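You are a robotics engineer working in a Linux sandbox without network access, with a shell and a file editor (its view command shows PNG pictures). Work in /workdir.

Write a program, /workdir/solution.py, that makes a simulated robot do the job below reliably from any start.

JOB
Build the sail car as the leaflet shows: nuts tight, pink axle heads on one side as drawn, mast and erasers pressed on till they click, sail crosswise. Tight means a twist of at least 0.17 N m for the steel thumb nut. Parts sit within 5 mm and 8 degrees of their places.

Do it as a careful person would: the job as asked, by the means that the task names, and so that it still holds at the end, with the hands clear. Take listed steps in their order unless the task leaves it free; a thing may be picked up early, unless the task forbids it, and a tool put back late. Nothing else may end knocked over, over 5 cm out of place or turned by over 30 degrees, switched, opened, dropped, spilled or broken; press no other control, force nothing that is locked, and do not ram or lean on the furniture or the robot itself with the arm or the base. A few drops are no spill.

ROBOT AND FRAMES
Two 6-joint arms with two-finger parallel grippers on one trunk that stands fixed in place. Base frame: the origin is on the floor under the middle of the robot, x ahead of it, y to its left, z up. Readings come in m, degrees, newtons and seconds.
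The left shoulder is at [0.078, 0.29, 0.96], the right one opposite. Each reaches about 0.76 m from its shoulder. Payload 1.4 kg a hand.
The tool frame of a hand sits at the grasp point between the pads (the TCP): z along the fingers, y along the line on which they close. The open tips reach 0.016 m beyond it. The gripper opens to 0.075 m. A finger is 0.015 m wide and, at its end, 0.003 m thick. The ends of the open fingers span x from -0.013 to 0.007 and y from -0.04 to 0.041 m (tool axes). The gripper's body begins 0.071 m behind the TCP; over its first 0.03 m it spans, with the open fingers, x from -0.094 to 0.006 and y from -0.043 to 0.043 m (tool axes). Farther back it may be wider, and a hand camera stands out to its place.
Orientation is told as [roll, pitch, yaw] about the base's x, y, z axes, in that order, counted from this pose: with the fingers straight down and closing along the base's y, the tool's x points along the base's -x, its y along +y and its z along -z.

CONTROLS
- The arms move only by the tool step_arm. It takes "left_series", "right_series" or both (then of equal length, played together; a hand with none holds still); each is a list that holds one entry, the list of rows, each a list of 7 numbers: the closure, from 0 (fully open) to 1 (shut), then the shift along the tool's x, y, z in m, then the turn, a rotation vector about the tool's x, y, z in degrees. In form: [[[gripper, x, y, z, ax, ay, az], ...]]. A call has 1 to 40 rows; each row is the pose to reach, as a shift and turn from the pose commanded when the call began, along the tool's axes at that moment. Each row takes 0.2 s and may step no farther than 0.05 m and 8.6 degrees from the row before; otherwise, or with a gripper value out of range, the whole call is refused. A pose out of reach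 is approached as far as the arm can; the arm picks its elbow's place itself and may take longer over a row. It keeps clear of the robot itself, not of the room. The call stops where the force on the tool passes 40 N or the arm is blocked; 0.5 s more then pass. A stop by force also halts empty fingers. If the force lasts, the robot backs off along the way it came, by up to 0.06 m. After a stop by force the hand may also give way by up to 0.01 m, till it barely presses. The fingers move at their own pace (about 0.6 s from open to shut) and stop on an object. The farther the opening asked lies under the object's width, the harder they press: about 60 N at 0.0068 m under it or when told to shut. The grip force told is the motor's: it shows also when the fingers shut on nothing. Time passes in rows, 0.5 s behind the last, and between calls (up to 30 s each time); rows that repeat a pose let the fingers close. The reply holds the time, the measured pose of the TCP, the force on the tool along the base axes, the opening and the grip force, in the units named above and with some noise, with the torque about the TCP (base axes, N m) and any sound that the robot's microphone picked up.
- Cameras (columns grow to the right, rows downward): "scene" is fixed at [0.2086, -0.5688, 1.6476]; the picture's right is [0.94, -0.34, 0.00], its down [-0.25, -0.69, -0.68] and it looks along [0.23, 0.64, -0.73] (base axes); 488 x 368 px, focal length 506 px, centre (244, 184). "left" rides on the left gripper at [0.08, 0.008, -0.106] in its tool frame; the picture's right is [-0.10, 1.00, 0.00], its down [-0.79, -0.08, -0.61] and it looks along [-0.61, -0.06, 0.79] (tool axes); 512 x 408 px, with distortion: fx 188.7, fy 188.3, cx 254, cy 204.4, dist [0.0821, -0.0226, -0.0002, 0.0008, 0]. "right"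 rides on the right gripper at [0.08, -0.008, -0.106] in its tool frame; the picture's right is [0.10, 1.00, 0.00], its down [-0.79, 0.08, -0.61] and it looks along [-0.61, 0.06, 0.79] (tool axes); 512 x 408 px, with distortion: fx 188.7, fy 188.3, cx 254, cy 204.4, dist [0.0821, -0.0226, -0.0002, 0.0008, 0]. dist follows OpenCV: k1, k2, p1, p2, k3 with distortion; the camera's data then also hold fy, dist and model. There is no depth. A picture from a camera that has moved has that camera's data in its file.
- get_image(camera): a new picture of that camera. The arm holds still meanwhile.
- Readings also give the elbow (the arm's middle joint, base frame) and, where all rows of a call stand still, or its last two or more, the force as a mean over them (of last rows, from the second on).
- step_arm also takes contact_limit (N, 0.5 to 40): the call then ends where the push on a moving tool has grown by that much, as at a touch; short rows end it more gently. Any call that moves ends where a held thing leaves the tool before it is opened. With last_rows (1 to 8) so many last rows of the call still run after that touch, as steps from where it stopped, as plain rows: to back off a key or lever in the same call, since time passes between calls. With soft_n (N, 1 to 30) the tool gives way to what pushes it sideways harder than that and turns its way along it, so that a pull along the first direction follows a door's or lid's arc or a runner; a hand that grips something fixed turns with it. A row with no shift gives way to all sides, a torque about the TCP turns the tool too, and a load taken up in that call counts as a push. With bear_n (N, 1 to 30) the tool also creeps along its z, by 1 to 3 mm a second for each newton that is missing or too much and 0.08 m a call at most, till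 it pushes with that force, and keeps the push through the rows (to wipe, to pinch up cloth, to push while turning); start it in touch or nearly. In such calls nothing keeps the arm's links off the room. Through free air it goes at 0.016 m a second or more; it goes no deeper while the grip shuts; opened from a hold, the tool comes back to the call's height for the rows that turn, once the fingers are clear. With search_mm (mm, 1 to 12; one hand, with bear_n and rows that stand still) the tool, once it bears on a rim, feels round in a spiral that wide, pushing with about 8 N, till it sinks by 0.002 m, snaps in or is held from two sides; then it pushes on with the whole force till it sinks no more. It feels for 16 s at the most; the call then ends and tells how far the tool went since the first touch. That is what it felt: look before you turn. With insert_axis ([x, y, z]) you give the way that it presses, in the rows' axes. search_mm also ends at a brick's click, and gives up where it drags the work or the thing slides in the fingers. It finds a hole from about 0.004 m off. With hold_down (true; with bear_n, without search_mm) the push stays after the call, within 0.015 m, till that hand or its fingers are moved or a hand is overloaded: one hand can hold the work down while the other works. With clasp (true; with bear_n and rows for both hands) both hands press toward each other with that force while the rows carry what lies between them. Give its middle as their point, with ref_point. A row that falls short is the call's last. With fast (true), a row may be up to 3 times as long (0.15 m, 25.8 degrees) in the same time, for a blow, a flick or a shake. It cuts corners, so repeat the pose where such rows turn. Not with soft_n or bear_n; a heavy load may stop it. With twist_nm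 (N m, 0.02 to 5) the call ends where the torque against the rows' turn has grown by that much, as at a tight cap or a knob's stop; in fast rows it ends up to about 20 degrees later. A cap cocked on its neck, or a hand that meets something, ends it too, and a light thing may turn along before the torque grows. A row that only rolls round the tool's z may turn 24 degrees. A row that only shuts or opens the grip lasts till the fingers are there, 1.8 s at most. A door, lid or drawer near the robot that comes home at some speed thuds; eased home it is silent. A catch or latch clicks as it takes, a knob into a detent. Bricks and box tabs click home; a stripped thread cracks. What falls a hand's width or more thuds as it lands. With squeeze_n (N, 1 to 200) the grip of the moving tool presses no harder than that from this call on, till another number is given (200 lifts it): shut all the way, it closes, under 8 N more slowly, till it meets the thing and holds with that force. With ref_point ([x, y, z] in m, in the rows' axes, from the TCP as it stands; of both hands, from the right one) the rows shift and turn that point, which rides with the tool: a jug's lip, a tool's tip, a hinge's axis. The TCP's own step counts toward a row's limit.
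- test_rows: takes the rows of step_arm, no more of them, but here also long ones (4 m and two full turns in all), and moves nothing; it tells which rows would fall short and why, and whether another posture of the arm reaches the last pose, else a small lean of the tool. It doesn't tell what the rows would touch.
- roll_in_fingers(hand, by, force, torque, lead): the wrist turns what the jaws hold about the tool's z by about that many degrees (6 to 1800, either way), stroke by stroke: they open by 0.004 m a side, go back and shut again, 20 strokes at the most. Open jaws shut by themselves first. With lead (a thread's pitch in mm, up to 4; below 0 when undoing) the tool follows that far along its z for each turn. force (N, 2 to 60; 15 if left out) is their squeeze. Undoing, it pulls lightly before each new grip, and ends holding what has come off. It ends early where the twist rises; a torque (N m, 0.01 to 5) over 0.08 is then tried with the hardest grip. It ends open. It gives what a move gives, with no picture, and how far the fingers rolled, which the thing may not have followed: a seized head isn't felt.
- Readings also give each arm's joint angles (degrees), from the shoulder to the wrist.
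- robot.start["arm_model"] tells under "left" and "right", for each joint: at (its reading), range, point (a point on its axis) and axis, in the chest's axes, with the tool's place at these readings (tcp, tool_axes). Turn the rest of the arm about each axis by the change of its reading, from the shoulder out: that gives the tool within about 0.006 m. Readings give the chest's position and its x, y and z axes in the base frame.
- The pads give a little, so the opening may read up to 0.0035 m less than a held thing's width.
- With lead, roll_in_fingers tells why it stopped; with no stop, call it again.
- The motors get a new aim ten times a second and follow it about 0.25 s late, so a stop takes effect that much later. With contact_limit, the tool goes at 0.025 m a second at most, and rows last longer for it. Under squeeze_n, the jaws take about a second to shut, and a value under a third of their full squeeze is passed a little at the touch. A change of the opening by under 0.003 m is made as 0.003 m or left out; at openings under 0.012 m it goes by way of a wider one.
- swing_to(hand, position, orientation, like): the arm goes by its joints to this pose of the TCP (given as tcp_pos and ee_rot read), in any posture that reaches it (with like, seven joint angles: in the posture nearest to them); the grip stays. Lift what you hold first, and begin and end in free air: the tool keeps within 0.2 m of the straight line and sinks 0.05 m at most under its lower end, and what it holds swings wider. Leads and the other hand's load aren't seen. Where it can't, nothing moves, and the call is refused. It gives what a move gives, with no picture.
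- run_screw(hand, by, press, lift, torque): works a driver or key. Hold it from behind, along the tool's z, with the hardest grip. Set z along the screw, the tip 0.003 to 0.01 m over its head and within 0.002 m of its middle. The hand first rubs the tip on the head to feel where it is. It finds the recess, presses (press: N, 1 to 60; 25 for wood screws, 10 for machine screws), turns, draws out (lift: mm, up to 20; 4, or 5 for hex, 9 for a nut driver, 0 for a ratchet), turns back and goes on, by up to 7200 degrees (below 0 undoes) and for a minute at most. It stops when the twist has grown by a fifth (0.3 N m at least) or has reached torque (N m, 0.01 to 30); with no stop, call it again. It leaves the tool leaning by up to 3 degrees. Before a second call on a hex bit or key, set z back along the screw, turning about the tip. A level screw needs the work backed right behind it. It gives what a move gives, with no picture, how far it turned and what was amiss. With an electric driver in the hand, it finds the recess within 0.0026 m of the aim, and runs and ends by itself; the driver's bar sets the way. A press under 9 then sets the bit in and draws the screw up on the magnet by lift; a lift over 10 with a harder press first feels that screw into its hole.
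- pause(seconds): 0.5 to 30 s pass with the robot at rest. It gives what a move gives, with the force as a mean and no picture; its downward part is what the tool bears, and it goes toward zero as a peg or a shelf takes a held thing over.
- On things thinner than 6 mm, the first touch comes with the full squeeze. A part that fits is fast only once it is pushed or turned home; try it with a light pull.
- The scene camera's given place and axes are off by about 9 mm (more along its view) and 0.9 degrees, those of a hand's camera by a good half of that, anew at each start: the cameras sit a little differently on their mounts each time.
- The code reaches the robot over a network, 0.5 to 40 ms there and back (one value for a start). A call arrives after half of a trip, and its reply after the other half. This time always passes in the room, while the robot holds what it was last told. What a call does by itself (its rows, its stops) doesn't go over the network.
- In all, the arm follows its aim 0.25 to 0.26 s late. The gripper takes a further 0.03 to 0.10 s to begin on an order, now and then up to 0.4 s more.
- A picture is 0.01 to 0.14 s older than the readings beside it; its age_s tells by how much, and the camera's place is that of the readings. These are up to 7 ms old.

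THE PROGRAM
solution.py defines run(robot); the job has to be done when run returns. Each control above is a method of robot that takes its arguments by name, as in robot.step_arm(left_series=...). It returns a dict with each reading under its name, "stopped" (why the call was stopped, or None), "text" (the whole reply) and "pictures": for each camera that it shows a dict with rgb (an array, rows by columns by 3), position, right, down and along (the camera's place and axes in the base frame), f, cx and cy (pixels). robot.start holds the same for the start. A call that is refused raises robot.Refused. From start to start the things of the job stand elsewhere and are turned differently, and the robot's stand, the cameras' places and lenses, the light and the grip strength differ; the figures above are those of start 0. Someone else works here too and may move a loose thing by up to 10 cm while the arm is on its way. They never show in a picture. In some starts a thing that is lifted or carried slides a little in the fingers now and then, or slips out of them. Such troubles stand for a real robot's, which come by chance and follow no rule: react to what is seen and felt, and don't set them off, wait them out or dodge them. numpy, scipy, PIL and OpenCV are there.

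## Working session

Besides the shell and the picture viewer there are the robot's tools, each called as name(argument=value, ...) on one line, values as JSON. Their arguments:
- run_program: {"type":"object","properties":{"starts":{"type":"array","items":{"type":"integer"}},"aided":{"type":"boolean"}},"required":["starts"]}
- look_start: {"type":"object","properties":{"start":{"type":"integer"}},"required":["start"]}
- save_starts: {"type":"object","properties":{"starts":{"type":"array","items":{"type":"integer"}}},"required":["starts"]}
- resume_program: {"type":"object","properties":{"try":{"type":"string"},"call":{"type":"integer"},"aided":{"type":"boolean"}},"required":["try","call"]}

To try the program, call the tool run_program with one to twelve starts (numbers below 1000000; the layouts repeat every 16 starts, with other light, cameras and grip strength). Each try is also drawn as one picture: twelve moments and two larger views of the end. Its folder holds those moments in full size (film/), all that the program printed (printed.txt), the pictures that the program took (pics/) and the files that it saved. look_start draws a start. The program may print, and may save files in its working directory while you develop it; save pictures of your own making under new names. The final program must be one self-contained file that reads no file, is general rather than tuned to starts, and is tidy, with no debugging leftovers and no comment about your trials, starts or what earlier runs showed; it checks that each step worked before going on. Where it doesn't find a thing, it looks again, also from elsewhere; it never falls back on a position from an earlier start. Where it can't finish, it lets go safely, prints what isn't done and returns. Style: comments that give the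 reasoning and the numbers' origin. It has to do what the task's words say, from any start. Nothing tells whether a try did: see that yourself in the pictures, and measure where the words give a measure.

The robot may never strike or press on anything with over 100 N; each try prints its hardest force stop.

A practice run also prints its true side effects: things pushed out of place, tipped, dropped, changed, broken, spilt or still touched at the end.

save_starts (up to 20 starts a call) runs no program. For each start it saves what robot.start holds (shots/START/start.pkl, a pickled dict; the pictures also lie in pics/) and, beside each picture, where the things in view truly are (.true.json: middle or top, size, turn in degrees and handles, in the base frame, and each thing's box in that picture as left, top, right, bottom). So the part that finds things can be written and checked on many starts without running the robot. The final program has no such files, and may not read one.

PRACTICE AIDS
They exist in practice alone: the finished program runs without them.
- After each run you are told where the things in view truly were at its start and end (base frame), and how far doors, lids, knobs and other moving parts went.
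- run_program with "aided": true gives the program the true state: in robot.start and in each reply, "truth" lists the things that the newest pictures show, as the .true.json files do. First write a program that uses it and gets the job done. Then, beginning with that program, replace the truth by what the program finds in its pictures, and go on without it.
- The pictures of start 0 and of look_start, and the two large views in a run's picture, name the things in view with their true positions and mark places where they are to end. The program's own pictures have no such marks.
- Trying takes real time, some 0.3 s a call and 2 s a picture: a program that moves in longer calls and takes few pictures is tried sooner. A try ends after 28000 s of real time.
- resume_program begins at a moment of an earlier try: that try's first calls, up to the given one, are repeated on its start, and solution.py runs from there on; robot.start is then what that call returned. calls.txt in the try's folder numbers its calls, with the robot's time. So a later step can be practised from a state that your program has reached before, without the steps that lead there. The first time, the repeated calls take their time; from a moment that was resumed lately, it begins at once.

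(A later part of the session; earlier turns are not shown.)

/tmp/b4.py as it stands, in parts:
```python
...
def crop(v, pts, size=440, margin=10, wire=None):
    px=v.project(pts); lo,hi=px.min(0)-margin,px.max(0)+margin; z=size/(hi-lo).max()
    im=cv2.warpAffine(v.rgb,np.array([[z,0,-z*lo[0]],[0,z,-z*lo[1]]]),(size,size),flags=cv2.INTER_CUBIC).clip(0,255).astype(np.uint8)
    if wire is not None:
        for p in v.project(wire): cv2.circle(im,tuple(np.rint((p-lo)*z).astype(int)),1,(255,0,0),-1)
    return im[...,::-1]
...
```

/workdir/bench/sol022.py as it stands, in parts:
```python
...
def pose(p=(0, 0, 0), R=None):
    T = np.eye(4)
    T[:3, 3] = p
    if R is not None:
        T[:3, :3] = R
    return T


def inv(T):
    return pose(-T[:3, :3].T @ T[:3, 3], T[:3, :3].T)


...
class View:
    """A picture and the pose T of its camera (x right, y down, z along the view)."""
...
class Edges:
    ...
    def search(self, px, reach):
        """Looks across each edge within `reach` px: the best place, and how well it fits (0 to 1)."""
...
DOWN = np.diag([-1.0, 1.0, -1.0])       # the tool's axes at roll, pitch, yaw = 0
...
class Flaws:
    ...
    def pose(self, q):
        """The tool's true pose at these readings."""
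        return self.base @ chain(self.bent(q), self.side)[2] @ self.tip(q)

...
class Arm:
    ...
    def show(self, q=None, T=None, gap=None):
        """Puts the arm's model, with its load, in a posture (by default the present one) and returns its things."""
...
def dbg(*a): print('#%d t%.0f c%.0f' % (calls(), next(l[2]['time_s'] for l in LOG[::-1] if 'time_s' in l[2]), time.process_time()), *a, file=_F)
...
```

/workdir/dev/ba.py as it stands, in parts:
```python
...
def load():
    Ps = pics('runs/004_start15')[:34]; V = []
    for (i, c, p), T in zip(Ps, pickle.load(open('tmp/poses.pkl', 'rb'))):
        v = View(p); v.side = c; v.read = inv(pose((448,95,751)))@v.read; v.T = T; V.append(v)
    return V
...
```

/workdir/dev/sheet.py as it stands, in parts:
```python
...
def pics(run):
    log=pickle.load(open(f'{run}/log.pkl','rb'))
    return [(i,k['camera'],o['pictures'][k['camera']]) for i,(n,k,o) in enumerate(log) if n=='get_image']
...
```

```bash
cd /workdir; cat > dev/show.sh <<'E'
#!/bin/bash
# usage: show.sh run_start from-pattern lines [width]
awk -v p="$2" '$0 ~ p {f=1} f' /workdir/runs/$1/dbg.txt | sed -E 's/ x\[[^]]*\]//g; s/^(#[0-9]+) t[0-9]+ c[0-9]+ /\1 /; s/  +/ /g; s/\[ /[/g; s/ lag.*//; s/ n[0-9]+//g' | head -$3 | cut -c1-${4:-200}
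E
chmod +x dev/show.sh; dev/show.sh 022_start78 "right rear wheel go 0" 62 170
```

```text
#229 === STEP 8 the right rear wheel go 0
#229 TAKE wheel right cost 0.2 z src [0. 0. -1.] dst [0.34 0. -0.94] at [-58. -47.5 25.5] g [1. 29.5 0. ] q [51. 55. 62. 50. 103. 52.]
#232 L48 r 0.83 | wheel 0.69/0.69 t0.81 p[-24.8 -270. 25.5] z[0. -1. 0.] E[0 0 1]
#232 L49 r 0.83 | wheel 0.77/0.00 t0.81 p[-24.8 -270. 25.5] z[0. -1. 0.] E[0 0 1]
#234 home [0.3 0.4 -0.7] [-0.2 -0.3 0.2]
#235 home [0.4 0.3 0.5] [0. 0.3 -0.2]
#236 grip right 0 20 gap 13.9
#239 L50 r 0.82 | wheel 0.42/0.42 t0.66 p[-59.3 -51.5 48. ] z[0. -1. 0.] E[2 -1 4]
#239 L51 r 0.82 | wheel 0.51/0.00 t0.66 p[-59.3 -51.6 48. ] z[0. -1. 0.] E[2 -1 4]
#241 home [-0.5 0.2 0.1] [0. 0. 0.]
#241 short r 9.1 [-0.5 0.2 9.1] [0. 0. 0.]
#242 short r 3.5 [0.5 -0.2 3.5] [0. 0. 0.]
#243 short r 3.8 [0.4 -0.1 3.8] [0. 0. 0.]
#244 TRUTH wheel [61 46 26] y0.0 t90 | wheel [60 -48 26] y180.0 t90 | wheel [-58 47 25] y0.0 t90 | wheel [-59 -48 26] y0.0 t90
#246 home [0.2 0.9 -0.9] [0.1 -0.1 -0.1]
#246 short r 8.1 [0.2 0.9 8.1] [0.1 0. -0.1]
#247 short r 3.8 [1.3 1.5 3.8] [0.3 -0.2 -0.1]
#248 short r 3.9 [1.3 1.5 3.9] [0.3 -0.2 -0.1]
#249 TRUTH wheel [61 46 26] y0.0 t90 | wheel [60 -48 26] y180.0 t90 | wheel [-58 47 25] y0.0 t90 | wheel [-59 -47 26] y1.0 t90
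#250 home [-0.3 -1. -0.8] [-0.3 0. 0. ]
#250 short r 8.2 [-0.3 -1. 8.2] [-0.3 0. 0. ]
#251 short r 3.3 [0.6 1. 3.3] [-0.2 -0.1 0. ]
#252 short r 4.0 [1.5 0.2 4. ] [0.2 -0.3 0. ]
#253 TRUTH wheel [61 46 26] y0.0 t90 | wheel [60 -48 26] y180.0 t90 | wheel [-58 47 25] y0.0 t90 | wheel [-58 -46 26] y0.0 t90
#256 home [0.9 1.1 -0.3] [0.1 0.2 0.3]
#256 short r 8.7 [0.9 1.1 8.7] [0.1 0. 0.3]
#257 short r 3.3 [0.7 2.2 3.3] [0.2 -0.3 0.1]
#258 short r 3.8 [1.5 1.8 3.8] [0.2 -0.3 0. ]
#259 TRUTH wheel [61 46 26] y0.0 t90 | wheel [60 -48 26] y180.0 t90 | wheel [-58 47 25] y0.0 t90 | wheel [-59 -48 26] y1.0 t90
#261 home [0. -1. 0.1] [-0.5 0.1 0.1]
#261 short r 9.1 [0. -1. 9.1] [-0.5 0. 0.1]
#262 short r 3.1 [1.3 -2.5 3.1] [-0.4 0.1 -0.3]
#263 short r 3.4 [0.9 -1.9 3.4] [-0.4 0. 0. ]
#264 TRUTH wheel [61 46 26] y0.0 t90 | wheel [60 -48 26] y180.0 t90 | wheel [-58 47 25] y0.0 t90 | wheel [-59 -46 26] y-1.0 t89
#265 !!! Trouble the wheel does not go down into its frame fit_wheel<attempt<go<build<run<<module>
#266 TRUTH wheel [61 46 26] y0.0 t90 | wheel [60 -48 26] y180.0 t90 | wheel [-58 47 25] y0.0 t90 | wheel [-62 -51 41] y-2.0 t89
#266 === STEP 8 the right rear wheel go 1
#268 L52 r 0.81 | wheel 0.43/0.43 t0.67 p[-60.7 -51.5 44.9] z[0. -1. 0.01] E[1 0 4]
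#268 L53 r 0.82 | wheel 0.29/0.00 t0.67 p[-60.7 -51.5 44.9] z[0. -1. 0.01] E[1 0 4]
#270 L54 r 0.86 | wheel 0.37/0.00 t0.67 p[-57.2 -52.3 44.7] z[-0.01 -1. 0. ] E[1 0 4]
#270 L55 r 0.86 | wheel 0.46/0.00 t0.67 p[-57.2 -52.3 44.7] z[-0.01 -1. 0. ] E[1 0 4]
#270 !!! NoWay no place from which the left hand sees it watch<check_hold<bring<fit_wheel<attempt<go
#272 home [-0.9 0.2 0.3] [-0.1 0. 0. ]
#272 short r 9.3 [-0.9 0.2 9.3] [-0.1 0. 0. ]
#273 short r 3.2 [0.9 0.5 3.2] [0. 0. -0.1]
#274 short r 3.4 [0.4 0.9 3.4] [0. -0.1 -0.1]
#275 TRUTH wheel [61 46 26] y0.0 t90 | wheel [60 -48 26] y180.0 t90 | wheel [-58 47 25] y0.0 t90 | wheel [-59 -46 26] y0.0 t90
#277 home [-0.5 0.3 -0.5] [-0.3 -0.1 0.3]
#277 short r 8.5 [-0.5 0.3 8.5] [-0.3 0. 0.3]
#278 short r 3.2 [1.6 1.4 3.2] [0.2 -0.4 0. ]
#279 short r 3.3 [1.6 1.4 3.3] [0.2 -0.4 0.1]
#280 TRUTH wheel [61 46 26] y0.0 t90 | wheel [60 -48 26] y180.0 t90 | wheel [-58 47 25] y0.0 t90 | wheel [-59 -46 26] y1.0 t90
#282 home [0.4 -0.4 1.3] [-0.2 -0.1 -0.1]
#282 short r 10.3 [0.4 -0.4 10.3] [-0.2 0. -0.1]
#283 short r 2.6 [1.3 -0.8 2.6] [-0.1 -0.4 -0.2]
#284 short r 3.0 [1.2 -0.5 3. ] [-0.1 -0.4 -0.2]
#285 TRUTH wheel [61 46 26] y0.0 t90 | wheel [60 -48 26] y180.0 t90 | wheel [-58 47 25] y0.0 t90 | wheel [-57 -46 26] y0.0 t90
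#288 home [1.1 1.2 -1.3] [-0.1 0.1 0. ]
#288 short r 7.7 [1.1 1.2 7.7] [-0.1 0. 0. ]
#289 short r 2.9 [-0.7 2.4 2.9] [0.2 -0.2 0.3]
#290 short r 3.0 [0.4 3. 3. ] [0.4 -0.4 0. ]
#291 TRUTH wheel [61 46 26] y0.0 t90 | wheel [60 -48 26] y180.0 t90 | wheel [-58 47 25] y0.0 t90 | wheel [-58 -47 26] y1.0 t90
```

```bash
cd /workdir; ls runs/022_start78/look050* runs/022_start65/look048* runs/022_start70/look041* runs/022_start75/look036* runs/022_start64/look044* runs/022_start64/look061*; python - <<'E'
from PIL import Image
import glob
fs = [glob.glob(f'/workdir/runs/022_start{s}/look{n:03d}*')[0] for s,n in ((78,50),(65,48),(70,41),(75,36))]
im = Image.new('RGB',(1400,900))
for i,f in enumerate(fs):
    a = Image.open(f).crop((370,300,650,480)).resize((700,450), Image.BICUBIC); im.paste(a,(700*(i%2),450*(i//2)))
im.save('/tmp/v.png')
E
```

```text
runs/022_start64/look044l.jpg
runs/022_start64/look061r.jpg
runs/022_start65/look048r.jpg
runs/022_start70/look041r.jpg
runs/022_start75/look036r.jpg
runs/022_start78/look050r.jpg
```

View /tmp/v.png

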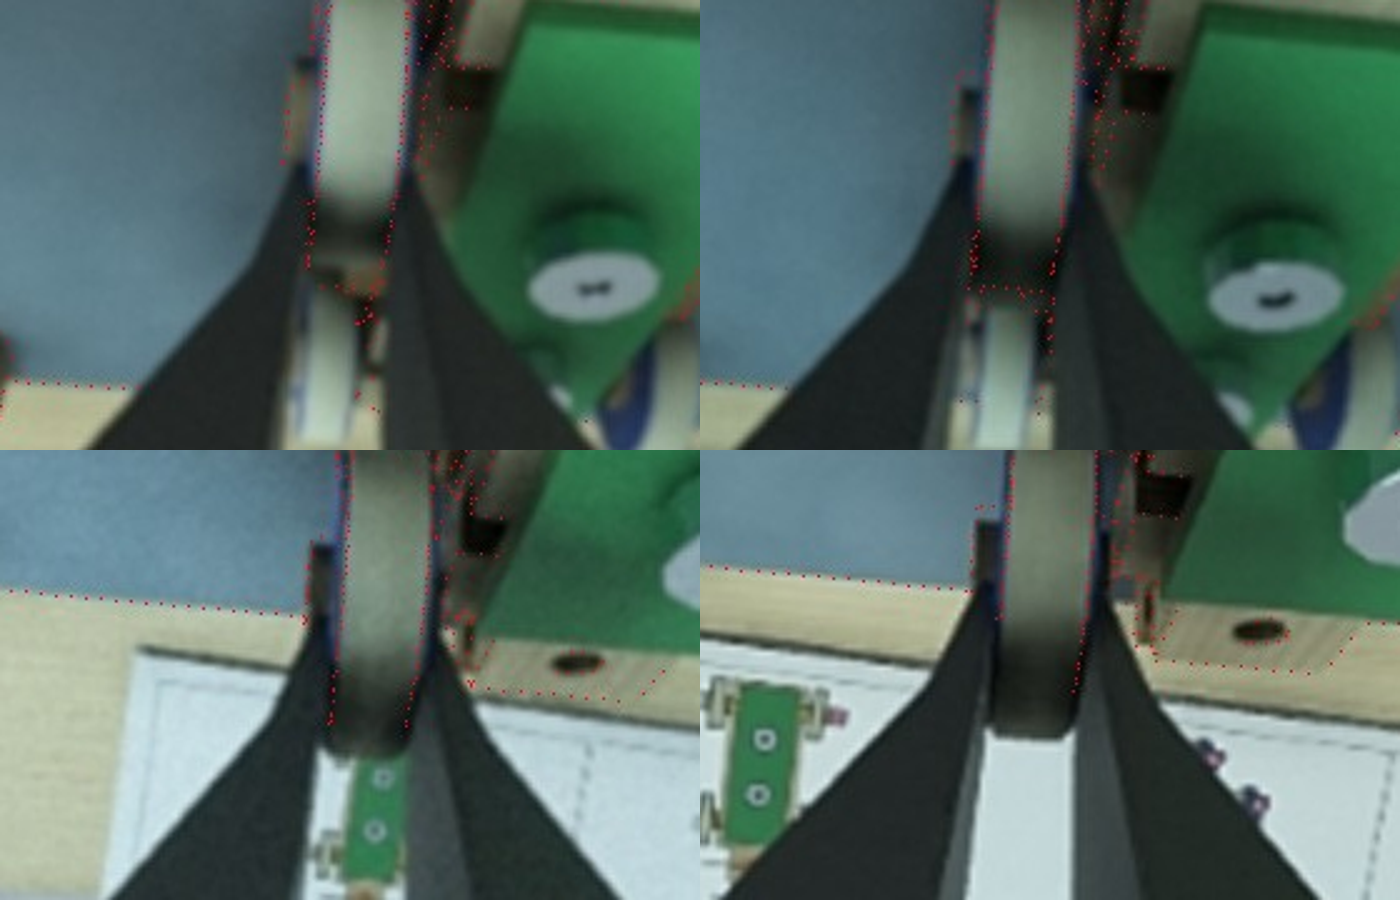

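```bash
cd /workdir; python - <<'E'
import re,glob,numpy as np
rows=[]
for f in sorted(glob.glob('runs/02[12]_start*/dbg.txt')):
    L=open(f).read().splitlines()
    for i,l in enumerate(L):
        if re.search(r'grip (left|right) 0 20 gap 1[34]',l) and i+2<len(L) and ' wheel ' in L[i+1] and re.search(r' L\d+ ',L[i+1]) and 'axle' not in L[i+1]:
            g=lambda l:(re.search(r'wheel ([\d.]+)/([\d.]+).*? x\[([^]]*)\].* E\[([^]]*)\]',l))
            a,b=g(L[i+1]),g(L[i+2])
            if not a: continue
            x=np.array(a[3].split(),float); E=np.array(a[4].split(),float)
            x2=np.array(b[3].split(),float) if b and float(b[2])>0 else np.zeros(6)
            rows.append((f[5:17],L[i+1].split()[3],a[1],a[2],x[[0,2]],x2[[0,2]],E))
print(len(rows))
for r in rows:
    if np.linalg.norm(r[-1])>2.9 or np.linalg.norm(r[4])>2 or r[5].any(): print(*r)
X=np.array([r[4] for r in rows]); print(X.mean(0),X.std(0))
E
```

```text
81
021_start48/ L30 0.55 0.55 [ 0.1 -0.2] [0. 0.] [ 0.  0. -4.]
021_start50/ L33 0.50 0.50 [0.1 0. ] [0. 0.] [ 0.  0. -3.]
021_start56/ L30 0.55 0.55 [ 0.1 -0.2] [0. 0.] [ 1.  0. -4.]
021_start56/ L36 0.58 0.58 [ 0.2 -0.1] [0. 0.] [-1.  0. -3.]
021_start62/ L37 0.47 0.47 [0. 0.] [0. 0.] [-1.  0. -3.]
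021_start62/ L42 0.44 0.44 [ 0.1 -0.2] [0. 0.] [ 1.  0. -3.]
021_start63/ L41 0.35 0.42 [ 0.1 -0.1] [0. 0.] [ 0.  0. -3.]
022_start65/ L48 0.40 0.42 [0. 0.] [0. 0.] [-1. -1. -4.]
022_start68/ L45 0.64 0.64 [0. 0.] [0. 0.] [ 0.  0. -3.]
022_start69/ L57 0.44 0.44 [0.1 0. ] [0. 0.] [-1.  0. -3.]
022_start70/ L31 0.59 0.59 [0. 0.] [0. 0.] [ 0.  0. -3.]
022_start70/ L41 0.59 0.59 [ 0.  -0.2] [0. 0.] [ 3.  0. -4.]
022_start75/ L36 0.59 0.59 [-0.4 -0.2] [0. 0.] [ 0.  0. -4.]
022_start78/ L44 0.56 0.56 [0. 0.] [0. 0.] [ 0.  0. -4.]
022_start78/ L50 0.42 0.42 [0. 0.] [0. 0.] [ 2. -1.  4.]
[-0.04814815 -0.05679012] [0.27312147 0.16625005]
```

```bash
cd /workdir; sed -n '/^class View/,$p' src/b_vision.py
```

```text
class View:
    """A picture and the pose T of its camera (x right, y down, z along the view)."""

    def __init__(self, picture):
        self.rgb = np.asarray(picture['rgb'], np.float32)[..., :3]
        self.size = np.array(self.rgb.shape[1::-1])
        self.f = np.array([picture['f'], picture.get('fy', picture['f'])], float)
        self.centre = np.array([picture['cx'], picture['cy']]) - 0.5     # pixel (0, 0) spans 0 to 1
        self.lens = np.r_[picture.get('dist', np.zeros(5)), np.zeros(5)][:5]
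        u, _, v = np.linalg.svd(np.c_[picture['right'], picture['down'], picture['along']])
        self.T = pose(1000 * np.asarray(picture['position']), u @ v)
        self.light = cv2.GaussianBlur((self.rgb / 255) ** GAMMA, (0, 0), 0.7)
        self.known_slopes = {}

    def slopes(self, blur):
        """Each pixel's colour steps to the right and downward, in the picture blurred by so many px."""
        if blur not in self.known_slopes:
            tones = weigh(tone(cv2.GaussianBlur(self.rgb, (0, 0), blur)))
            self.known_slopes[blur] = np.dstack(np.gradient(tones, axis=(1, 0))).reshape(-1, 6) * np.float32(2.5 * blur)
        return self.known_slopes[blur]

    def pixels(self, points):
        """Pixels of points given in the camera's frame; far outside the picture if they aren't in view."""
        xy = points[..., :2] / np.maximum(points[..., 2:], 1e-6)
        r2 = (xy * xy).sum(-1)
        outside, r2 = r2 > 3.2, np.minimum(r2, 3.2)
        k1, k2, p1, p2, k3 = self.lens
        x, y = xy[..., 0], xy[..., 1]
        gain = 1 + r2 * (k1 + r2 * (k2 + r2 * k3))
        xy = np.stack([x * gain + 2 * p1 * x * y + p2 * (r2 + 2 * x * x),
                       y * gain + 2 * p2 * x * y + p1 * (r2 + 2 * y * y)], -1)
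        return np.where(outside[..., None], -1e4, xy * self.f + self.centre)

    def project(self, points):
        return self.pixels(apply(inv(self.T), points))

    def rays(self, pixels):
        K = np.array([[self.f[0], 0, self.centre[0]], [0, self.f[1], self.centre[1]], [0, 0, 1]])
        xy = cv2.undistortPoints(np.asarray(pixels, float).reshape(-1, 1, 2), K, self.lens)[:, 0]
        return unit(np.c_[xy, np.ones(len(xy))]) @ self.T[:3, :3].T

    def inside(self, pixels, margin=3):
        return np.all((pixels >= margin) & (pixels <= self.size - 1 - margin), axis=-1)

    def sample(self, pixels, image=None):
        """The light (or another image) at a table (rows by columns by 2) of pixels."""
        return cv2.remap(self.light if image is None else image, pixels.astype(np.float32), None,
                         cv2.INTER_CUBIC, borderMode=cv2.BORDER_REPLICATE)


def edges_of(view, things, wanted, spacing=SPACING):
    """The edges of `wanted` that the view should show, with all `things` in the way or behind them."""
    eye, rows = view.T[:3, 3], [np.zeros((0, 12))]
    for n, thing in enumerate(things):
        if thing in wanted:
            E = thing.edges(eye)
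            points, tangents = apply(thing.T, E[:, :3]), E[:, 3:6] @ thing.T[:3, :3].T
            px = view.project(points)
            run = view.project(points + 0.1 * STEP * tangents) - px
            stride = np.maximum(1, np.round(0.1 * spacing / np.maximum(np.linalg.norm(run, axis=1), 1e-3)))
            keep = view.inside(px) & (E[:, 12] % stride == 0) & (stride < 4 * spacing)
            rows.append(np.c_[points, px, unit(run[:, ::-1] * [1, -1]), np.full(len(E), n), E[:, 13], E[:, 6:9] + E[:, 9:12]][keep])
    rows = np.vstack(rows)
    if len(rows):
        sight = rows[:, :3] - eye
        far = render(things, eye, unit(sight), rows[:, 7:9].T.astype(int))[0]
        rows = rows[far > np.linalg.norm(sight, axis=1) - 0.3]
    step, plain = np.zeros((0, 3)), np.zeros(0)
    if len(rows):
        across = rows[:, None, 3:5] + np.array([-2.4, -0.5, 0.5, 2.4])[:, None] * rows[:, None, 5:7]
        steps = weigh(np.diff(tone(render(things, eye, view.rays(across))[1]).reshape(-1, 4, 3), axis=1))
        step, sizes = steps[:, 1], np.linalg.norm(steps, axis=2)
        # An edge with another one close beside it is blurred into it and so counts less.
        plain = 1 / (1 + (3 * (sizes[:, 0] + sizes[:, 2]) / np.maximum(sizes[:, 1], 1e-3)) ** 2)
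    shiny = np.array([things[n].solids[k].paint is STEEL for n, k in rows[:, 7:9].astype(int)], bool)
    keep = np.linalg.norm(step, axis=1) > 0.12
    step[shiny] = 0
    rows = rows[keep]
    return Edges(view, rows[:, :3], rows[:, 5:7], step[keep], plain[keep], rows[:, 7].astype(int), rows[:, 9:])


class Edges:
    """
    Points on edges, with the edge's normal in the picture and the colour step along it (0: any step).
    source: the number of each point's thing. outward: the way out of its solid, in the thing's frame.
    """

    def __init__(self, view, points, normal, step, plain, source=None, outward=None):
        self.view, self.points, self.normal, self.step, self.plain = view, points, normal, step, plain
        self.source, self.outward, self.shiny = source, outward, ~step.any(1)
        self.size = np.where(self.shiny, 0.5, np.linalg.norm(step, axis=1))

    def __len__(self):
        return len(self.points)

    def every(self, n):
        return Edges(self.view, self.points[::n], self.normal[::n], self.step[::n], self.plain[::n])

    def search(self, px, reach):
        """Looks across each edge within `reach` px: the best place, and how well it fits (0 to 1)."""
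        s = np.arange(-reach - 1.5, reach + 1.51, 0.5)
        line = px[:, None] + s[:, None] * self.normal[:, None]
        side = (self.normal[:, ::-1] * [1, -1])[:, None]
        colours = np.maximum(sum(self.view.sample(line + k * side) for k in (-1, 0, 1)) / 3, 0)
        tones = tone(255 * colours ** (1 / GAMMA))
        step = weigh(tones[:, 4:] - tones[:, :-4])
        strength = np.linalg.norm(step, axis=2)
        match = np.where(self.shiny[:, None], strength, (step * unit(self.step)[:, None]).sum(2))
        likeness = np.clip(match / np.maximum(strength, 1e-6), 0, 1)
        fit = np.clip(match / (0.3 * self.size[:, None] + 0.03), 0, 1) * likeness ** 2
        i = np.arange(len(px))
        peaks = (match[:, 1:-1] >= match[:, :-2]) & (match[:, 1:-1] > match[:, 2:])
        best = (peaks * fit[:, 1:-1] * np.exp(-0.5 * (s[3:-3] / reach) ** 2) * (2 + np.tanh(match[:, 1:-1]))).argmax(1) + 1
        # The lens blurs light, not tones: so the place of a step in brightness is taken from the light.
        # A step in hue is better taken from the tones, where the shading of round things hardly shifts it.
        light = colours[:, 4:] - colours[:, :-4]
        light = (light * unit(light[i, best])[:, None]).sum(2)
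        hue = step - step.mean(2, keepdims=True)
        hued = np.sqrt(3) * self.step.std(1) > np.maximum(0.93 * self.size, 0.3)
        slope = np.where(hued[:, None], (hue * unit(hue[i, best])[:, None]).sum(2), light)
        top = best
        for _ in range(3):
            top = np.clip(top + np.stack([slope[i, top + k] for k in (-1, 0, 1)]).argmax(0) - 1, 1, slope.shape[1] - 2)
        a, b, c = slope[i, top - 1], slope[i, top], slope[i, top + 1]
        fine = 0.5 * (a - c) / np.minimum(a - 2 * b + c, -1e-9)
        good = peaks[i, best - 1] & (np.abs(fine) <= 0.6) & self.view.inside(px)
        return px + (s[top + 2] + 0.5 * np.clip(fine, -1, 1))[:, None] * self.normal, fit[i, best] * good

    def agreement(self, px, blur):
        """For many guesses of the points' pixels (guesses by points by 2): how well the picture agrees."""
        slopes, normal, scores = self.view.slopes(blur), self.normal[self.shiny], []
        wanted = ((self.normal[:, :, None] * unit(self.step)[:, None]).reshape(-1, 6)).astype(np.float32)
        for part in np.array_split(px, max(1, px.size // 400000)):
            at = np.clip(np.rint(part).astype(int), 0, self.view.size - 1)
            found = slopes[at[..., 1] * self.view.size[0] + at[..., 0]]
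            match, steel = np.einsum('gpk,pk->gp', found, wanted), found[:, self.shiny]
            match[:, self.shiny] = np.linalg.norm(steel[..., :3] * normal[:, :1] + steel[..., 3:] * normal[:, 1:], axis=2)
            likeness = np.clip(match / (np.sqrt(np.einsum('gpk,gpk->gp', found, found)) + 1e-6), 0, 1)
            fit = np.clip(match / (0.5 * self.size + 0.05), 0, 1) * likeness ** (2 + 4 * self.shiny)
            scores.append((fit * self.view.inside(part, 0)).mean(1))
        return np.concatenate(scores)


def settle(pixels_of, sets, information, reaches, start=None):
    """
    Fits a few numbers to edges. pixels_of(numbers) gives the pixels of each set's points; `information`
    (an inverse covariance) holds the numbers near 0. Returns them, their covariance, and for each point
    whether its edge was found where the fit puts it.
    """
    n = len(information)
    x = np.zeros(n) if start is None else np.array(start, float)
    normal, plain = np.vstack([e.normal for e in sets]), np.concatenate([e.plain for e in sets])
    for reach in reaches:
        px = pixels_of(x)
        found, fit = (np.concatenate(a) for a in zip(*[e.search(p, reach) for e, p in zip(sets, px)]))
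        px = np.vstack(px)
        J = np.stack([((np.vstack(pixels_of(x + 0.01 * d)) - px) * normal).sum(1) / 0.01 for d in np.eye(n)], 1)
        fit = fit * (np.abs(J).max(1) < 1e3)
        gap, dx = ((found - px) * normal).sum(1), np.zeros(n)
        for scale in np.geomspace(reach / 1.5, max(0.45, reach / 6), 6):
            # Neighbouring points err alike, so each counts as if it were good to 1 px only.
            weight = fit * (0.15 + 0.85 * plain) / (1 + ((gap - J @ dx) / scale) ** 2) ** (1 if reach > 3 else 1.5)
            H = J.T @ (J * weight[:, None]) + information
            dx = np.linalg.solve(H, J.T @ (gap * weight) - information @ x)
        x = x + dx
    return x, np.linalg.inv(H), (fit > 0.3) & (np.abs(gap - J @ dx) < 1.0)


def guess(sets, pixels_of, doubt):
    """
    A rough start for settle: draws many shifts and turns from the covariance `doubt`, keeps those that
    agree best with the pictures, and draws again round them. pixels_of(shifts, rotations) gives the pixels.
    """
    random, middle = np.random.default_rng(0), np.zeros(6)
    for _ in range(4):
        draws = random.multivariate_normal(middle, 1.5 * doubt, 700, method='eigh')
        draws[0] = middle
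        pixels = pixels_of(draws[:, :3], Rotation.from_rotvec(draws[:, 3:], degrees=True).as_matrix())
        spread = max(np.median(np.linalg.norm(px[:50] - px[0], axis=2)) for px in pixels)
        if spread < 1.5:
            break
        blur = 4 if spread > 12 else 2.5 if spread > 5 else 1.5
        best = np.argsort(-sum(len(e) * e.agreement(px, blur) for e, px in zip(sets, pixels)))[:8]
        middle, doubt = draws[best[0]], 0.5 * np.cov(draws[best].T) + 0.06 * doubt
    return middle


class Fit:
    """
    Moves cameras and loose things till the things' edges lie on those in the pictures. `loose` gives for
    each view or thing that may move a frame and the covariance of its shift and turn in that frame.
    `riders` tells which things move along with which view. Only the `wanted` things' edges are used.
    Blur and shading make a thing look thicker or thinner by half a pixel. For a pencil that would pass for 7 mm
    of distance; so each mover has a seventh number, by which it swells.
    """

    def __init__(self, views, things, wanted, loose, riders):
        self.views, self.things, self.wanted, self.loose, self.riders = views, things, wanted, loose, riders
        self.movers = list(loose)
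        self.homes = {m: m.T for m in self.movers + list(riders)}
        self.x = np.zeros(7 * len(loose))
        for mover in self.movers:
            self.roughly(mover)
        information = np.linalg.inv(block_diag(*[block_diag(doubt, SWELL ** 2) for _, doubt in loose.values()]))
        for spacing, reaches in ((5, (5, 3)), (SPACING, (3, 2, 1.5))):
            self.sets = [edges_of(view, things, wanted, spacing) for view in views]
            self.sets = [e for e in self.sets if len(e)]
            self.doubts, self.hits = np.linalg.inv(information), np.zeros(0, bool)
            if self.sets:
                self.x, self.doubts, self.hits = settle(self.projector(), self.sets, information, reaches, self.x)
            self.move(self.x)

    def block(self, mover):
        return slice(7 * self.movers.index(mover), 7 * self.movers.index(mover) + 6)

    def move(self, x):
        steps = {m: frame @ nudge(x[self.block(m)]) @ inv(frame) for m, (frame, _) in self.loose.items()}
        for m, home in self.homes.items():
            m.T = steps.get(self.riders.get(m), np.eye(4)) @ steps.get(m, np.eye(4)) @ home

    def projector(self):
        groups = [[(thing, e.source == n, apply(inv(thing.T), e.points[e.source == n]), e.outward[e.source == n])
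                   for n, thing in enumerate(self.things) if thing in self.homes and (e.source == n).any()]
                  for e in self.sets]

        def pixels_of(x):
            self.move(x)
            pixels, swells = [], dict(zip(self.movers, x[6::7]))
            for edges, group in zip(self.sets, groups):
                points = edges.points.copy()
                for thing, own, local, outward in group:
                    points[own] = apply(thing.T, local + swells.get(thing, 0) * outward)
                pixels.append(edges.view.project(points))
            return pixels
        return pixels_of

    def roughly(self, mover):
        """Searches for one mover alone, where it may be farther off than settle reaches."""
        frame, doubt = self.loose[mover]
        camera = mover in self.views
        if not camera and np.sqrt(np.trace(doubt[:3, :3])) + 2 * np.sqrt(np.trace(doubt[3:, 3:])) < 4.5:
            return
        if camera:
            sets = [edges_of(mover, self.things, [t for t in self.wanted if t not in self.riders], 9)]
        else:
            sets = [edges_of(view, self.things, [mover], 4) for view in self.views]
        sets = [e.every(1 + len(e) // 200) for e in sets if len(e) > 5]
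        frame = mover.T @ inv(self.homes[mover]) @ frame

        def pixels_of(shifts, turns):
            local = [apply(inv(frame), e.points) for e in sets]
            moved = [(p - shifts[:, None]) @ turns if camera else p @ turns.swapaxes(1, 2) + shifts[:, None] for p in local]
            return [e.view.project(apply(frame, p)) for e, p in zip(sets, moved)]
        if sets:
            self.x[self.block(mover)] = guess(sets, pixels_of, doubt)
            self.move(self.x)

    def doubt(self, mover):
        return self.doubts[self.block(mover), self.block(mover)]

    def weights(self, things, view=None):
        numbers = [n for n, thing in enumerate(self.things) if thing in things]
        return np.concatenate([[]] + [e.plain * np.isin(e.source, numbers) * (view in (None, e.view)) for e in self.sets])

    def share(self, things, view=None):
        """Which share of these things' edges was found; a handful of points counts for little."""
        weights = self.weights(things, view)
        return float(weights @ self.hits / (weights.sum() + 3))
```

```bash
cd /workdir; cat > /tmp/s3.py <<'E'
exec(open('/workdir/dev/lib.py').read())
import re
for f in sorted(glob.glob('/workdir/runs/022_start*/')):
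    log = pickle.load(open(f + 'log.pkl','rb')); L = open(f + 'dbg.txt').read().splitlines()
    for i,l in enumerate(L):
        m = re.search(r'^#(\d+).*grip (left|right) 0 20 gap 1[34]', l)
        if m and ' wheel ' in L[i+1] and re.search(r' L\d+ ',L[i+1]) and 'axle' not in L[i+1]:
            n, h = int(m[1]), m[2]
            E = re.search(r' E\[([^]]*)\]', L[i+1]); 
            if not E: continue
            E = np.array(E[1].split(), float)
            P = [1000*np.array(log[k][2][h+'_tcp_pos']) for k in (n-2, n-1, n, n+1)]
            E0 = [re.search(r' E\[([^]]*)\]', x) for x in L[i-5:i] if ' wheel ' in x and ' E[' in x]
            print(f[-8:-1], n, h, 'E', E, 'E0', E0[-1][1] if E0 else '', 'last step', (P[1]-P[0]).round(1), 'in grip', (P[2]-P[1]).round(1), L[i-1].split('home')[1][:18], 'gap', l[-4:], 'z src', [x for x in L[i-8:i] if 'TAKE' in x][-1].split('z src')[1][:22])
E
timeout 300 python /tmp/s3.py | sed -E 's/  +/ /g'
```

```text
start64 191 left E [1. 0. 0.] E0 0 0 1 last step [-3.5 -0.1 0.5] in grip [1.4 1.3 1. ] [-2.3 -0.1 -0.6] gap 13.7 z src [ 0. 0. -1.] dst [ 0
start64 211 left E [-1. 0. -2.] E0 0 0 1 last step [-1.4 0.1 -2.1] in grip [-0.5 -0.5 -2.8] [-0.5 -0.1 0. ] gap 13.9 z src [ 0.17 0. -0.98] d
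start64 228 left E [0. 0. 0.] E0 1 0 1 last step [ 0.6 -0.3 -0.4] in grip [ 0.3 -0.5 -1.8] [0.2 0.4 0.3] [ 0 gap 13.7 z src [ 0.64 0. -0.77] d
start64 253 right E [-1. 0. -2.] E0 0 0 1 last step [ 0. -1.9 -0.5] in grip [-1.1 -0.3 -2. ] [-0.3 -0.3 -0.4] gap 13.9 z src [ 0.17 0. -0.98] d
start65 189 left E [ 0. 0. -1.] E0 0 0 1 last step [-1.5 0.4 -1.1] in grip [ 0.8 -0.1 -0.5] [-0.1 0.2 -0.3] gap 13.7 z src [ 0.17 0. -0.98] d
start65 210 left E [-1. 0. -1.] E0 0 0 1 last step [ 0. -0.1 0.1] in grip [-1.5 -0.8 -1. ] [-0.1 -0.6 -1.1] gap 13.7 z src [ 0.17 0. -0.98] d
start65 229 right E [ 1. 0. -2.] E0 0 0 1 last step [-0.2 -1.4 -1.9] in grip [-0.7 -1.5 -1.5] [ 0.2 -0.5 0. ] gap 13.7 z src [ 0.17 0. -0.98] d
start65 249 right E [-1. -1. -4.] E0 0 0 1 last step [-0.7 0.9 -2.4] in grip [-1.2 -0.4 -2.8] [0.3 0.4 0.3] [-0 gap 13.7 z src [ 0. 0. -1.] dst [ 0
start66 185 left E [ 0. 0. -2.] E0 0 0 1 last step [ 0. 1.1 -2.3] in grip [-0.3 0.2 -2.4] [-0.3 0.1 -0.6] gap 13.7 z src [ 0.17 0. -0.98] d
start66 206 left E [0. 0. 0.] E0 1 0 1 last step [ 0.7 -0.6 0.5] in grip [ 0.9 -0.4 0.4] [ 0. -0.4 -0.7] gap 13.7 z src [ 0.17 0. -0.98] d
start66 229 left E [ 0. 0. -1.] E0 0 0 1 last step [ 0.3 -2.1 1. ] in grip [-0.2 1.3 -0.2] [ 0.8 -1.1 -0.7] gap 13.7 z src [ 0.64 0. -0.77] d
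start66 250 right E [ 0. 0. -2.] E0 0 0 1 last step [-0.7 0.6 -0.1] in grip [-0.7 -0.5 -1.9] [0.6 0.5 0.1] [-0 gap 13.7 z src [ 0.17 0. -0.98] d
start68 210 left E [0. 0. 0.] E0 0 0 1 last step [0. 0.4 0. ] in grip [-0.2 -0.1 0.6] [-0.4 0. -2.3] gap 13.7 z src [ 0.17 0. -0.98] d
start68 234 left E [0. 0. 0.] E0 0 0 1 last step [ 0. -0.1 0. ] in grip [ 0.2 -0.3 -0.3] [-0.8 0.5 -1.4] gap 13.7 z src [ 0.17 0. -0.98] d
start68 259 right E [ 2. 0. -2.] E0 0 0 1 last step [-0.5 0.4 -1. ] in grip [ 0.5 -0.1 -2. ] [-0.2 0.3 0.5] gap 13.7 z src [ 0. 0. -1.] dst [ 0
start68 277 right E [ 0. 0. -3.] E0 0 0 1 last step [ -0.8 0.2 -15.2] in grip [-0.1 -0.2 -1.6] [-0.5 0.3 -0.1] gap 13.7 z src [ 0. 0. -1.] dst [ 0
start69 251 left E [ 1. 0. -1.] E0 0 0 1 last step [-0.2 -0.6 -0.1] in grip [ 0.2 -0.7 -0.7] [ 0.3 -0.2 -1. ] gap 13.8 z src [ 0. 0. -1.] dst [ 0
start69 271 left E [-1. 0. -3.] E0 0 0 1 last step [-1.7 0. -2.8] in grip [-0.8 0.2 -2.8] [-0.3 -0.3 -0.2] gap 13.7 z src [ 0. 0. -1.] dst [ 0
start69 293 right E [ 0. 0. -1.] E0 0 0 1 last step [-0.1 -0.9 -0.3] in grip [-1.1 -0.3 -1.1] [ 0.9 0. -0.2] gap 13.7 z src [ 0. 0. -1.] dst [ 0
start69 315 right E [0. 0. 0.] E0 0 0 0 last step [ 0. -0.1 0.8] in grip [ 0.6 -0.5 0.3] [-0.8 -0.1 -0.5] gap 13.7 z src [-0.17 0. -0.98] d
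start70 200 left E [ 0. 0. -3.] E0 0 0 1 last step [-1. -0.5 -2.2] in grip [-1.1 -0.5 -2.2] [-0.5 -0.4 -0.5] gap 13.8 z src [ 0. 0. -1.] dst [ 0
start70 219 left E [1. 0. 2.] E0 0 0 1 last step [-0.1 0. 0. ] in grip [ 1.6 -0.2 1.4] [-0.8 -0.3 -1.2] gap 13.8 z src [ 0. 0. -1.] dst [-0
start70 239 right E [ 3. 0. -4.] E0 0 0 1 last step [-0.8 1.3 -0.8] in grip [ 0.6 0.2 -3.7] [-0.4 0.6 0.5] gap 13.8 z src [ 0. 0. -1.] dst [ 0
start70 259 right E [ 0. 0. -1.] E0 0 0 1 last step [-0.8 -0.6 -0.2] in grip [-0.7 0. -1.5] [0.2 0.9 0.1] [ 0 gap 13.8 z src [ 0. 0. -1.] dst [ 0
start72 203 left E [ 0. 0. -2.] E0 0 0 1 last step [ 0.5 0.6 -1.5] in grip [-0.3 -0.3 -1.3] [ 0.4 0.3 -0.4] gap 13.8 z src [ 0. 0. -1.] dst [ 0
start72 222 left E [0. 0. 0.] E0 0 0 1 last step [ 0.2 0.4 -0.2] in grip [-0.3 0. -0.1] [ 0.9 -0.4 -0.5] gap 13.6 z src [ 0. 0. -1.] dst [ 0
start72 243 right E [0. 0. 0.] E0 0 0 1 last step [-0.2 0.9 -0.1] in grip [ 0.4 -1.4 -0.5] [-0.4 0. -0.9] gap 13.8 z src [ 0.17 0. -0.98] d
start72 262 right E [ 2. 0. -1.] E0 0 0 1 last step [-0.3 0.3 -1.8] in grip [1.3 0.4 0.4] [-0.5 0. -0.8] gap 13.8 z src [ 0.64 0. -0.77] d
start73 208 left E [ 0. 0. -1.] E0 1 0 1 last step [-1. -0.7 -2.6] in grip [-0.6 0.1 -1.3] [-0.3 -0.2 -0.8] gap 13.9 z src [ 0.34 0. -0.94] d
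start73 227 left E [ 1. 0. -1.] E0 0 0 1 last step [ 0.7 -0.3 0.5] in grip [ 0.5 0.7 -0.5] [-0.5 -0.4 -0.7] gap 13.7 z src [ 0.17 0. -0.98] d
start73 245 right E [ 2. 0. -1.] E0 0 0 1 last step [ 2.8 0.5 -13.1] in grip [-0.3 -0.3 -1.5] [0.4 0. 0.8] [ 0 gap 13.7 z src [ 0.17 0. -0.98] d
start73 268 right E [-1. 0. -2.] E0 0 0 1 last step [1.9 0. 0.9] in grip [-0.4 0.6 -0.9] [ 1.8 0.1 -0.2] gap 13.7 z src [ 0. 0. -1.] dst [ 0
start75 192 left E [ 2. 0. -2.] E0 0 0 1 last step [-0.1 -0.6 -1.9] in grip [-0.4 -0.2 -2.8] [0. 0.5 0.1] [0. gap 13.9 z src [ 0.17 0. -0.98] d
start75 214 left E [0. 0. 0.] E0 0 0 1 last step [-0.4 0.6 0.2] in grip [-0.4 -1.1 0.3] [-0.1 0.3 -1.6] gap 13.9 z src [ 0.17 0. -0.98] d
start75 242 right E [ 0. 0. -4.] E0 0 0 1 last step [-1. -0.1 -1.3] in grip [-1.1 0. -3.4] [0.1 0. 0. ] [ 0 gap 13.9 z src [ 0.17 0. -0.98] d
start75 258 right E [ 1. 0. -1.] E0 0 0 1 last step [ 4.4 1.8 -13. ] in grip [1.3 1.3 0.5] [-0.3 0.8 -0.3] gap 13.9 z src [ 0.64 0. -0.77] d
start77 223 left E [ 0. 0. -1.] E0 0 0 1 last step [ 0.6 0.4 -12.8] in grip [ 0. 0.4 -0.5] [0.2 0.3 0.2] [-0 gap 13.8 z src [ 0. 0. -1.] dst [ 0
start77 243 left E [-1. 0. -2.] E0 0 0 1 last step [-0.3 -1.1 -0.3] in grip [-0.2 -1. -1.6] [-0.4 0. -0.6] gap 13.8 z src [ 0. 0. -1.] dst [ 0
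start77 260 left E [-1. 1. -2.] E0 0 0 1 last step [ 3.1 1. -13.5] in grip [-0.1 0. -3. ] [0.4 0.5 0.4] [ 0 gap 13.8 z src [ 0.5 0. -0.87] d
start77 279 right E [ 0. 0. -2.] E0 0 0 1 last step [ 0.2 0.6 -13.5] in grip [ 0.1 -0.8 -1.6] [0.7 0.4 0.1] [ 0 gap 13.8 z src [ 0. 0. -1.] dst [ 0
start78 181 left E [ 0. 0. -1.] E0 0 0 1 last step [-0.9 -0.1 -0.3] in grip [-1.1 0.1 -1.7] [-0.4 -0.1 -1.2] gap 13.7 z src [ 0. 0. -1.] dst [ 0
start78 199 left E [ 0. 0. -1.] E0 0 0 1 last step [ 0.3 -1.6 -1.1] in grip [-0.2 0.1 -1.4] [ 0.2 -0.6 0.3] gap 13.7 z src [ 0. 0. -1.] dst [ 0
start78 217 left E [ 0. 0. -4.] E0 0 0 1 last step [-0.7 0.9 -2.5] in grip [-0.3 1.2 -3.2] [-0.2 -0.1 0.6] gap 13.9 z src [ 0.34 0. -0.94] d
start78 236 right E [ 2. -1. 4.] E0 0 0 1 last step [ 0.2 -0.1 -12.8] in grip [-0.7 -0.6 -2.2] [0.4 0.3 0.5] [ 0 gap 13.9 z src [ 0. 0. -1.] dst [ 0
start78 320 left E [0. 0. 0.] E0 0 0 0 last step [-1.5 1.2 0.2] in grip [-1. 1.4 -0.2] [ 0.5 -0.8 -1.2] gap 13.9 z src [ 0.08 0.15 -0.98] d
```

```bash
cd /workdir; cat > /tmp/s4.py <<'E'
exec(open('/workdir/dev/lib.py').read())
rows=[]; pics=[]
for f in sorted(glob.glob('/workdir/runs/022_start*/'))[:8]:
    log = pickle.load(open(f + 'log.pkl','rb'))
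    if not rows: print([k for k in log[4][2]], log[4][0])
    for h in ('left','right'):
        prev = None
        for n in range(3, len(log)-1):
            name,k,o = log[n]
            if name == 'get_image' and k['camera']==h and log[n-1][0]=='step_arm' and h+'_series' in log[n-1][1]:
                o0 = log[n-1][2]
                if h+'_tcp_pos' in o: pics.append((o['time_s']-o0['time_s'], *(1000*(np.array(o[h+'_tcp_pos'])-o0[h+'_tcp_pos']))))
            if name=='step_arm' and h+'_series' in k and log[n-1][0]=='step_arm' and h+'_series' in log[n-1][1] and h+'_tcp_pos' in log[n-2][2]:
                r, r0 = np.array(k[h+'_series'][0]), np.array(log[n-1][1][h+'_series'][0])
                if np.abs(r[:,1:]).max() < 1e-9:
                    P = [1000*np.array(log[j][2][h+'_tcp_pos']) for j in (n-2,n-1,n)]
                    R = Rotation.from_euler('xyz', o[h+'_ee_rot'], degrees=True).as_matrix() @ DOWN
                    rows.append((len(r0), r[0,0]-r0[-1,0], o['time_s']-log[n-1][2]['time_s'], log[n-1][2]['time_s']-log[n-2][2]['time_s'], *(R@r0[-1,1:4]*1000), *(P[1]-P[0]), *(P[2]-P[1])))
rows=np.array(rows); pics=np.array(pics)
print('pics', len(pics), pics.mean(0), pics.std(0), np.abs(pics).max(0))
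for nm, sel in (('1 row, closing', (rows[:,0]==1)&(rows[:,1]>0)), ('1 row, opening', (rows[:,0]==1)&(rows[:,1]<0)), ('n rows closing', (rows[:,0]>1)&(rows[:,1]>0)), ('n rows opening', (rows[:,0]>1)&(rows[:,1]<0))):
    r = rows[sel]; print(nm, len(r), 'dt', r[:,2].mean().round(2), r[:,3].mean().round(2), 'mean after', r[:,10:].mean(0), 'sd', r[:,10:].std(0))
    if len(r) > 5:
        for j in range(3):
            A = np.c_[r[:,4+j], r[:,7+j], np.ones(len(r))]; c = np.linalg.lstsq(A, r[:,10+j], rcond=None)[0]; print('   axis', j, 'aim step, moved, const', c, 'res', (r[:,10+j]-A@c).std().round(2))
print(rows[(rows[:,0]==1)&(rows[:,1]>0)][:14].round(1))
E
timeout 300 python /tmp/s4.py
```

```text
['stopped', 'text', 'taken', 'truth', 'pictures'] get_image/tmp/s4.py:20: RuntimeWarning: Mean of empty slice.
  print('pics', len(pics), pics.mean(0), pics.std(0), np.abs(pics).max(0))
numpy/_core/_methods.py:144: RuntimeWarning: invalid value encountered in scalar divide
  ret = ret.dtype.type(ret / rcount)
numpy/_core/_methods.py:222: RuntimeWarning: Degrees of freedom <= 0 for slice
  ret = _var(a, axis=axis, dtype=dtype, out=out, ddof=ddof,
numpy/_core/_methods.py:180: RuntimeWarning: invalid value encountered in divide
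  arrmean = um.true_divide(arrmean, div, out=arrmean,
numpy/_core/_methods.py:214: RuntimeWarning: invalid value encountered in scalar divide
  ret = ret.dtype.type(ret / rcount)
Traceback (most recent call last):
  File "/tmp/s4.py", line 20, in <module>
    print('pics', len(pics), pics.mean(0), pics.std(0), np.abs(pics).max(0))
                                                        ~~~~~~~~~~~~~~~~^^^
ValueError: zero-size array to reduction operation maximum which has no identity
```

```bash
cd /workdir; python - <<'E'
s=open('/tmp/s4.py').read()
s=s.replace("""                if h+'_tcp_pos' in o: pics.append((o['time_s']-o0['time_s'], *(1000*(np.array(o[h+'_tcp_pos'])-o0[h+'_tcp_pos']))))""",
"""                rd = lambda o: pose(1000*np.array(o[h+'_tcp_pos']), Rotation.from_euler('xyz', o[h+'_ee_rot'], degrees=True).as_matrix() @ DOWN)
                mount = inv(rd(log[0][2])) @ View(log[0][2]['pictures'][h]).T
                pics.append((0, *((View(o['pictures'][h]).T @ inv(mount))[:3,3] - rd(o0)[:3,3])))
                if len(pics) == 1: print(o['text'][:300], {k: v for k, v in o['pictures'][h].items() if k != 'rgb'}, o['taken'])""").replace("    if not rows: print([k for k in log[4][2]], log[4][0])\n","")
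open('/tmp/s4.py','w').write(s)
E
timeout 300 python /tmp/s4.py | cut -c1-700
```

```text
taken {'position': array([0.34, 0.19, 1.03]), 'right': array([0.09, 1.  , 0.02]), 'down': array([ 0.67, -0.07,  0.74]), 'along': array([ 0.74, -0.06, -0.67]), 'f': 188.7, 'cx': 254.0, 'cy': 204.4, 'fy': 188.3, 'dist': array([ 0.08, -0.02, -0.  ,  0.  ,  0.  ]), 'model': 'radial', 'age_s': 0.018} 
pics 610 [ 0.   -0.01  0.06 -0.03] [0.   0.77 0.8  0.46] [0.   2.29 2.74 1.59]
1 row, closing 133 dt 1.64 0.73 mean after [ 0.07 -0.09 -0.54] sd [0.76 0.77 1.28]
   axis 0 aim step, moved, const [ 0.57 -0.33  0.1 ] res 0.72
   axis 1 aim step, moved, const [ 0.66 -0.37 -0.08] res 0.72
   axis 2 aim step, moved, const [ 0.79 -0.3  -0.61] res 1.07
1 row, opening 31 dt 0.97 0.76 mean after [-0.05 -0.05 -0.05] sd [0.59 0.43 0.84]
   axis 0 aim step, moved, const [ 0.04 -0.69  0.04] res 0.52
   axis 1 aim step, moved, const [ 0.06 -0.21  0.01] res 0.41
   axis 2 aim step, moved, const [-0.18 -0.26  0.08] res 0.65
n rows closing 17 dt 1.54 1.17 mean after [-0.01 -0.43 -1.19] sd [0.65 0.71 0.98]
   axis 0 aim step, moved, const [ 0.13  0.01 -0.18] res 0.49
   axis 1 aim step, moved, const [ 0.13 -0.16 -0.43] res 0.7
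   axis 2 aim step, moved, const [0.21 0.08 2.59] res 0.8
n rows opening 48 dt 1.15 2.44 mean after [ 0.16  0.15 -0.17] sd [0.66 0.67 0.85]
   axis 0 aim step, moved, const [ 0.   -0.13  0.28] res 0.54
   axis 1 aim step, moved, const [-0.   -0.04  0.22] res 0.66
   axis 2 aim step, moved, const [ 0.02  0.05 -0.16] res 0.82
[[ 1.   1.   1.7  0.7 -0.5  0.8  0.4 -0.1  0.1 -0.4 -1.2  0.8  1. ]
 [ 1.   0.5  0.9  0.7 -0.3 -1.  -0.2 -0.4 -0.7 -0.1  0.4 -0.5 -0.4]
 [ 1.   0.4  1.3  0.7  0.5 -0.7 -0.9  0.5 -0.7 -0.9  1.8 -0.5  0.4]
 [ 1.   0.5  0.9  0.7 -0.2  0.1  1.3 -0.5  0.2  0.1 -0.3  0.9  1.7]
 [ 1.   0.4  2.   0.7 -1.1 -0.   1.1 -3.5 -0.1  0.5  1.4  1.3  1. ]
 [ 1.   0.4  2.2  0.7 -0.9  0.2 -1.9 -1.4  0.1 -2.1 -0.5 -0.5 -2.8]
 [ 1.   0.4  2.   0.7  0.3 -0.6 -0.6  0.6 -0.3 -0.4  0.3 -0.5 -1.8]
 [ 1.   0.4  1.3  0.7  1.1  0.3  0.5  1.5 -0.1  0.5 -0.2  0.2 -0.3]
 [ 1.   0.4  1.1  0.8  0.6 -1.4 -0.2  1.1 -1.2  0.3  1.2 -1.1  0.3]
 [ 1.   0.4  1.3  0.7 -1.9 -0.7 -0.6 -3.  -1.5 -3.1  0.6  0.   0.2]
 [ 1.   0.4  1.5  1.   0.8  0.8  1.2  1.2  0.3  1.7  0.1 -0.5 -0.4]
 [ 1.   0.4  1.3  0.7  0.7  0.1 -1.5  1.   0.5 -2.3  0.4  0.   0.4]
 [ 1.   0.4  2.3  0.7  0.2 -1.4 -0.1  0.  -1.9 -0.5 -1.1 -0.3 -2. ]
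 [ 1.   0.3  1.5  0.8 -0.9 -0.   1.8  0.1  0.5  1.  -1.3 -0.3 -1. ]]
```

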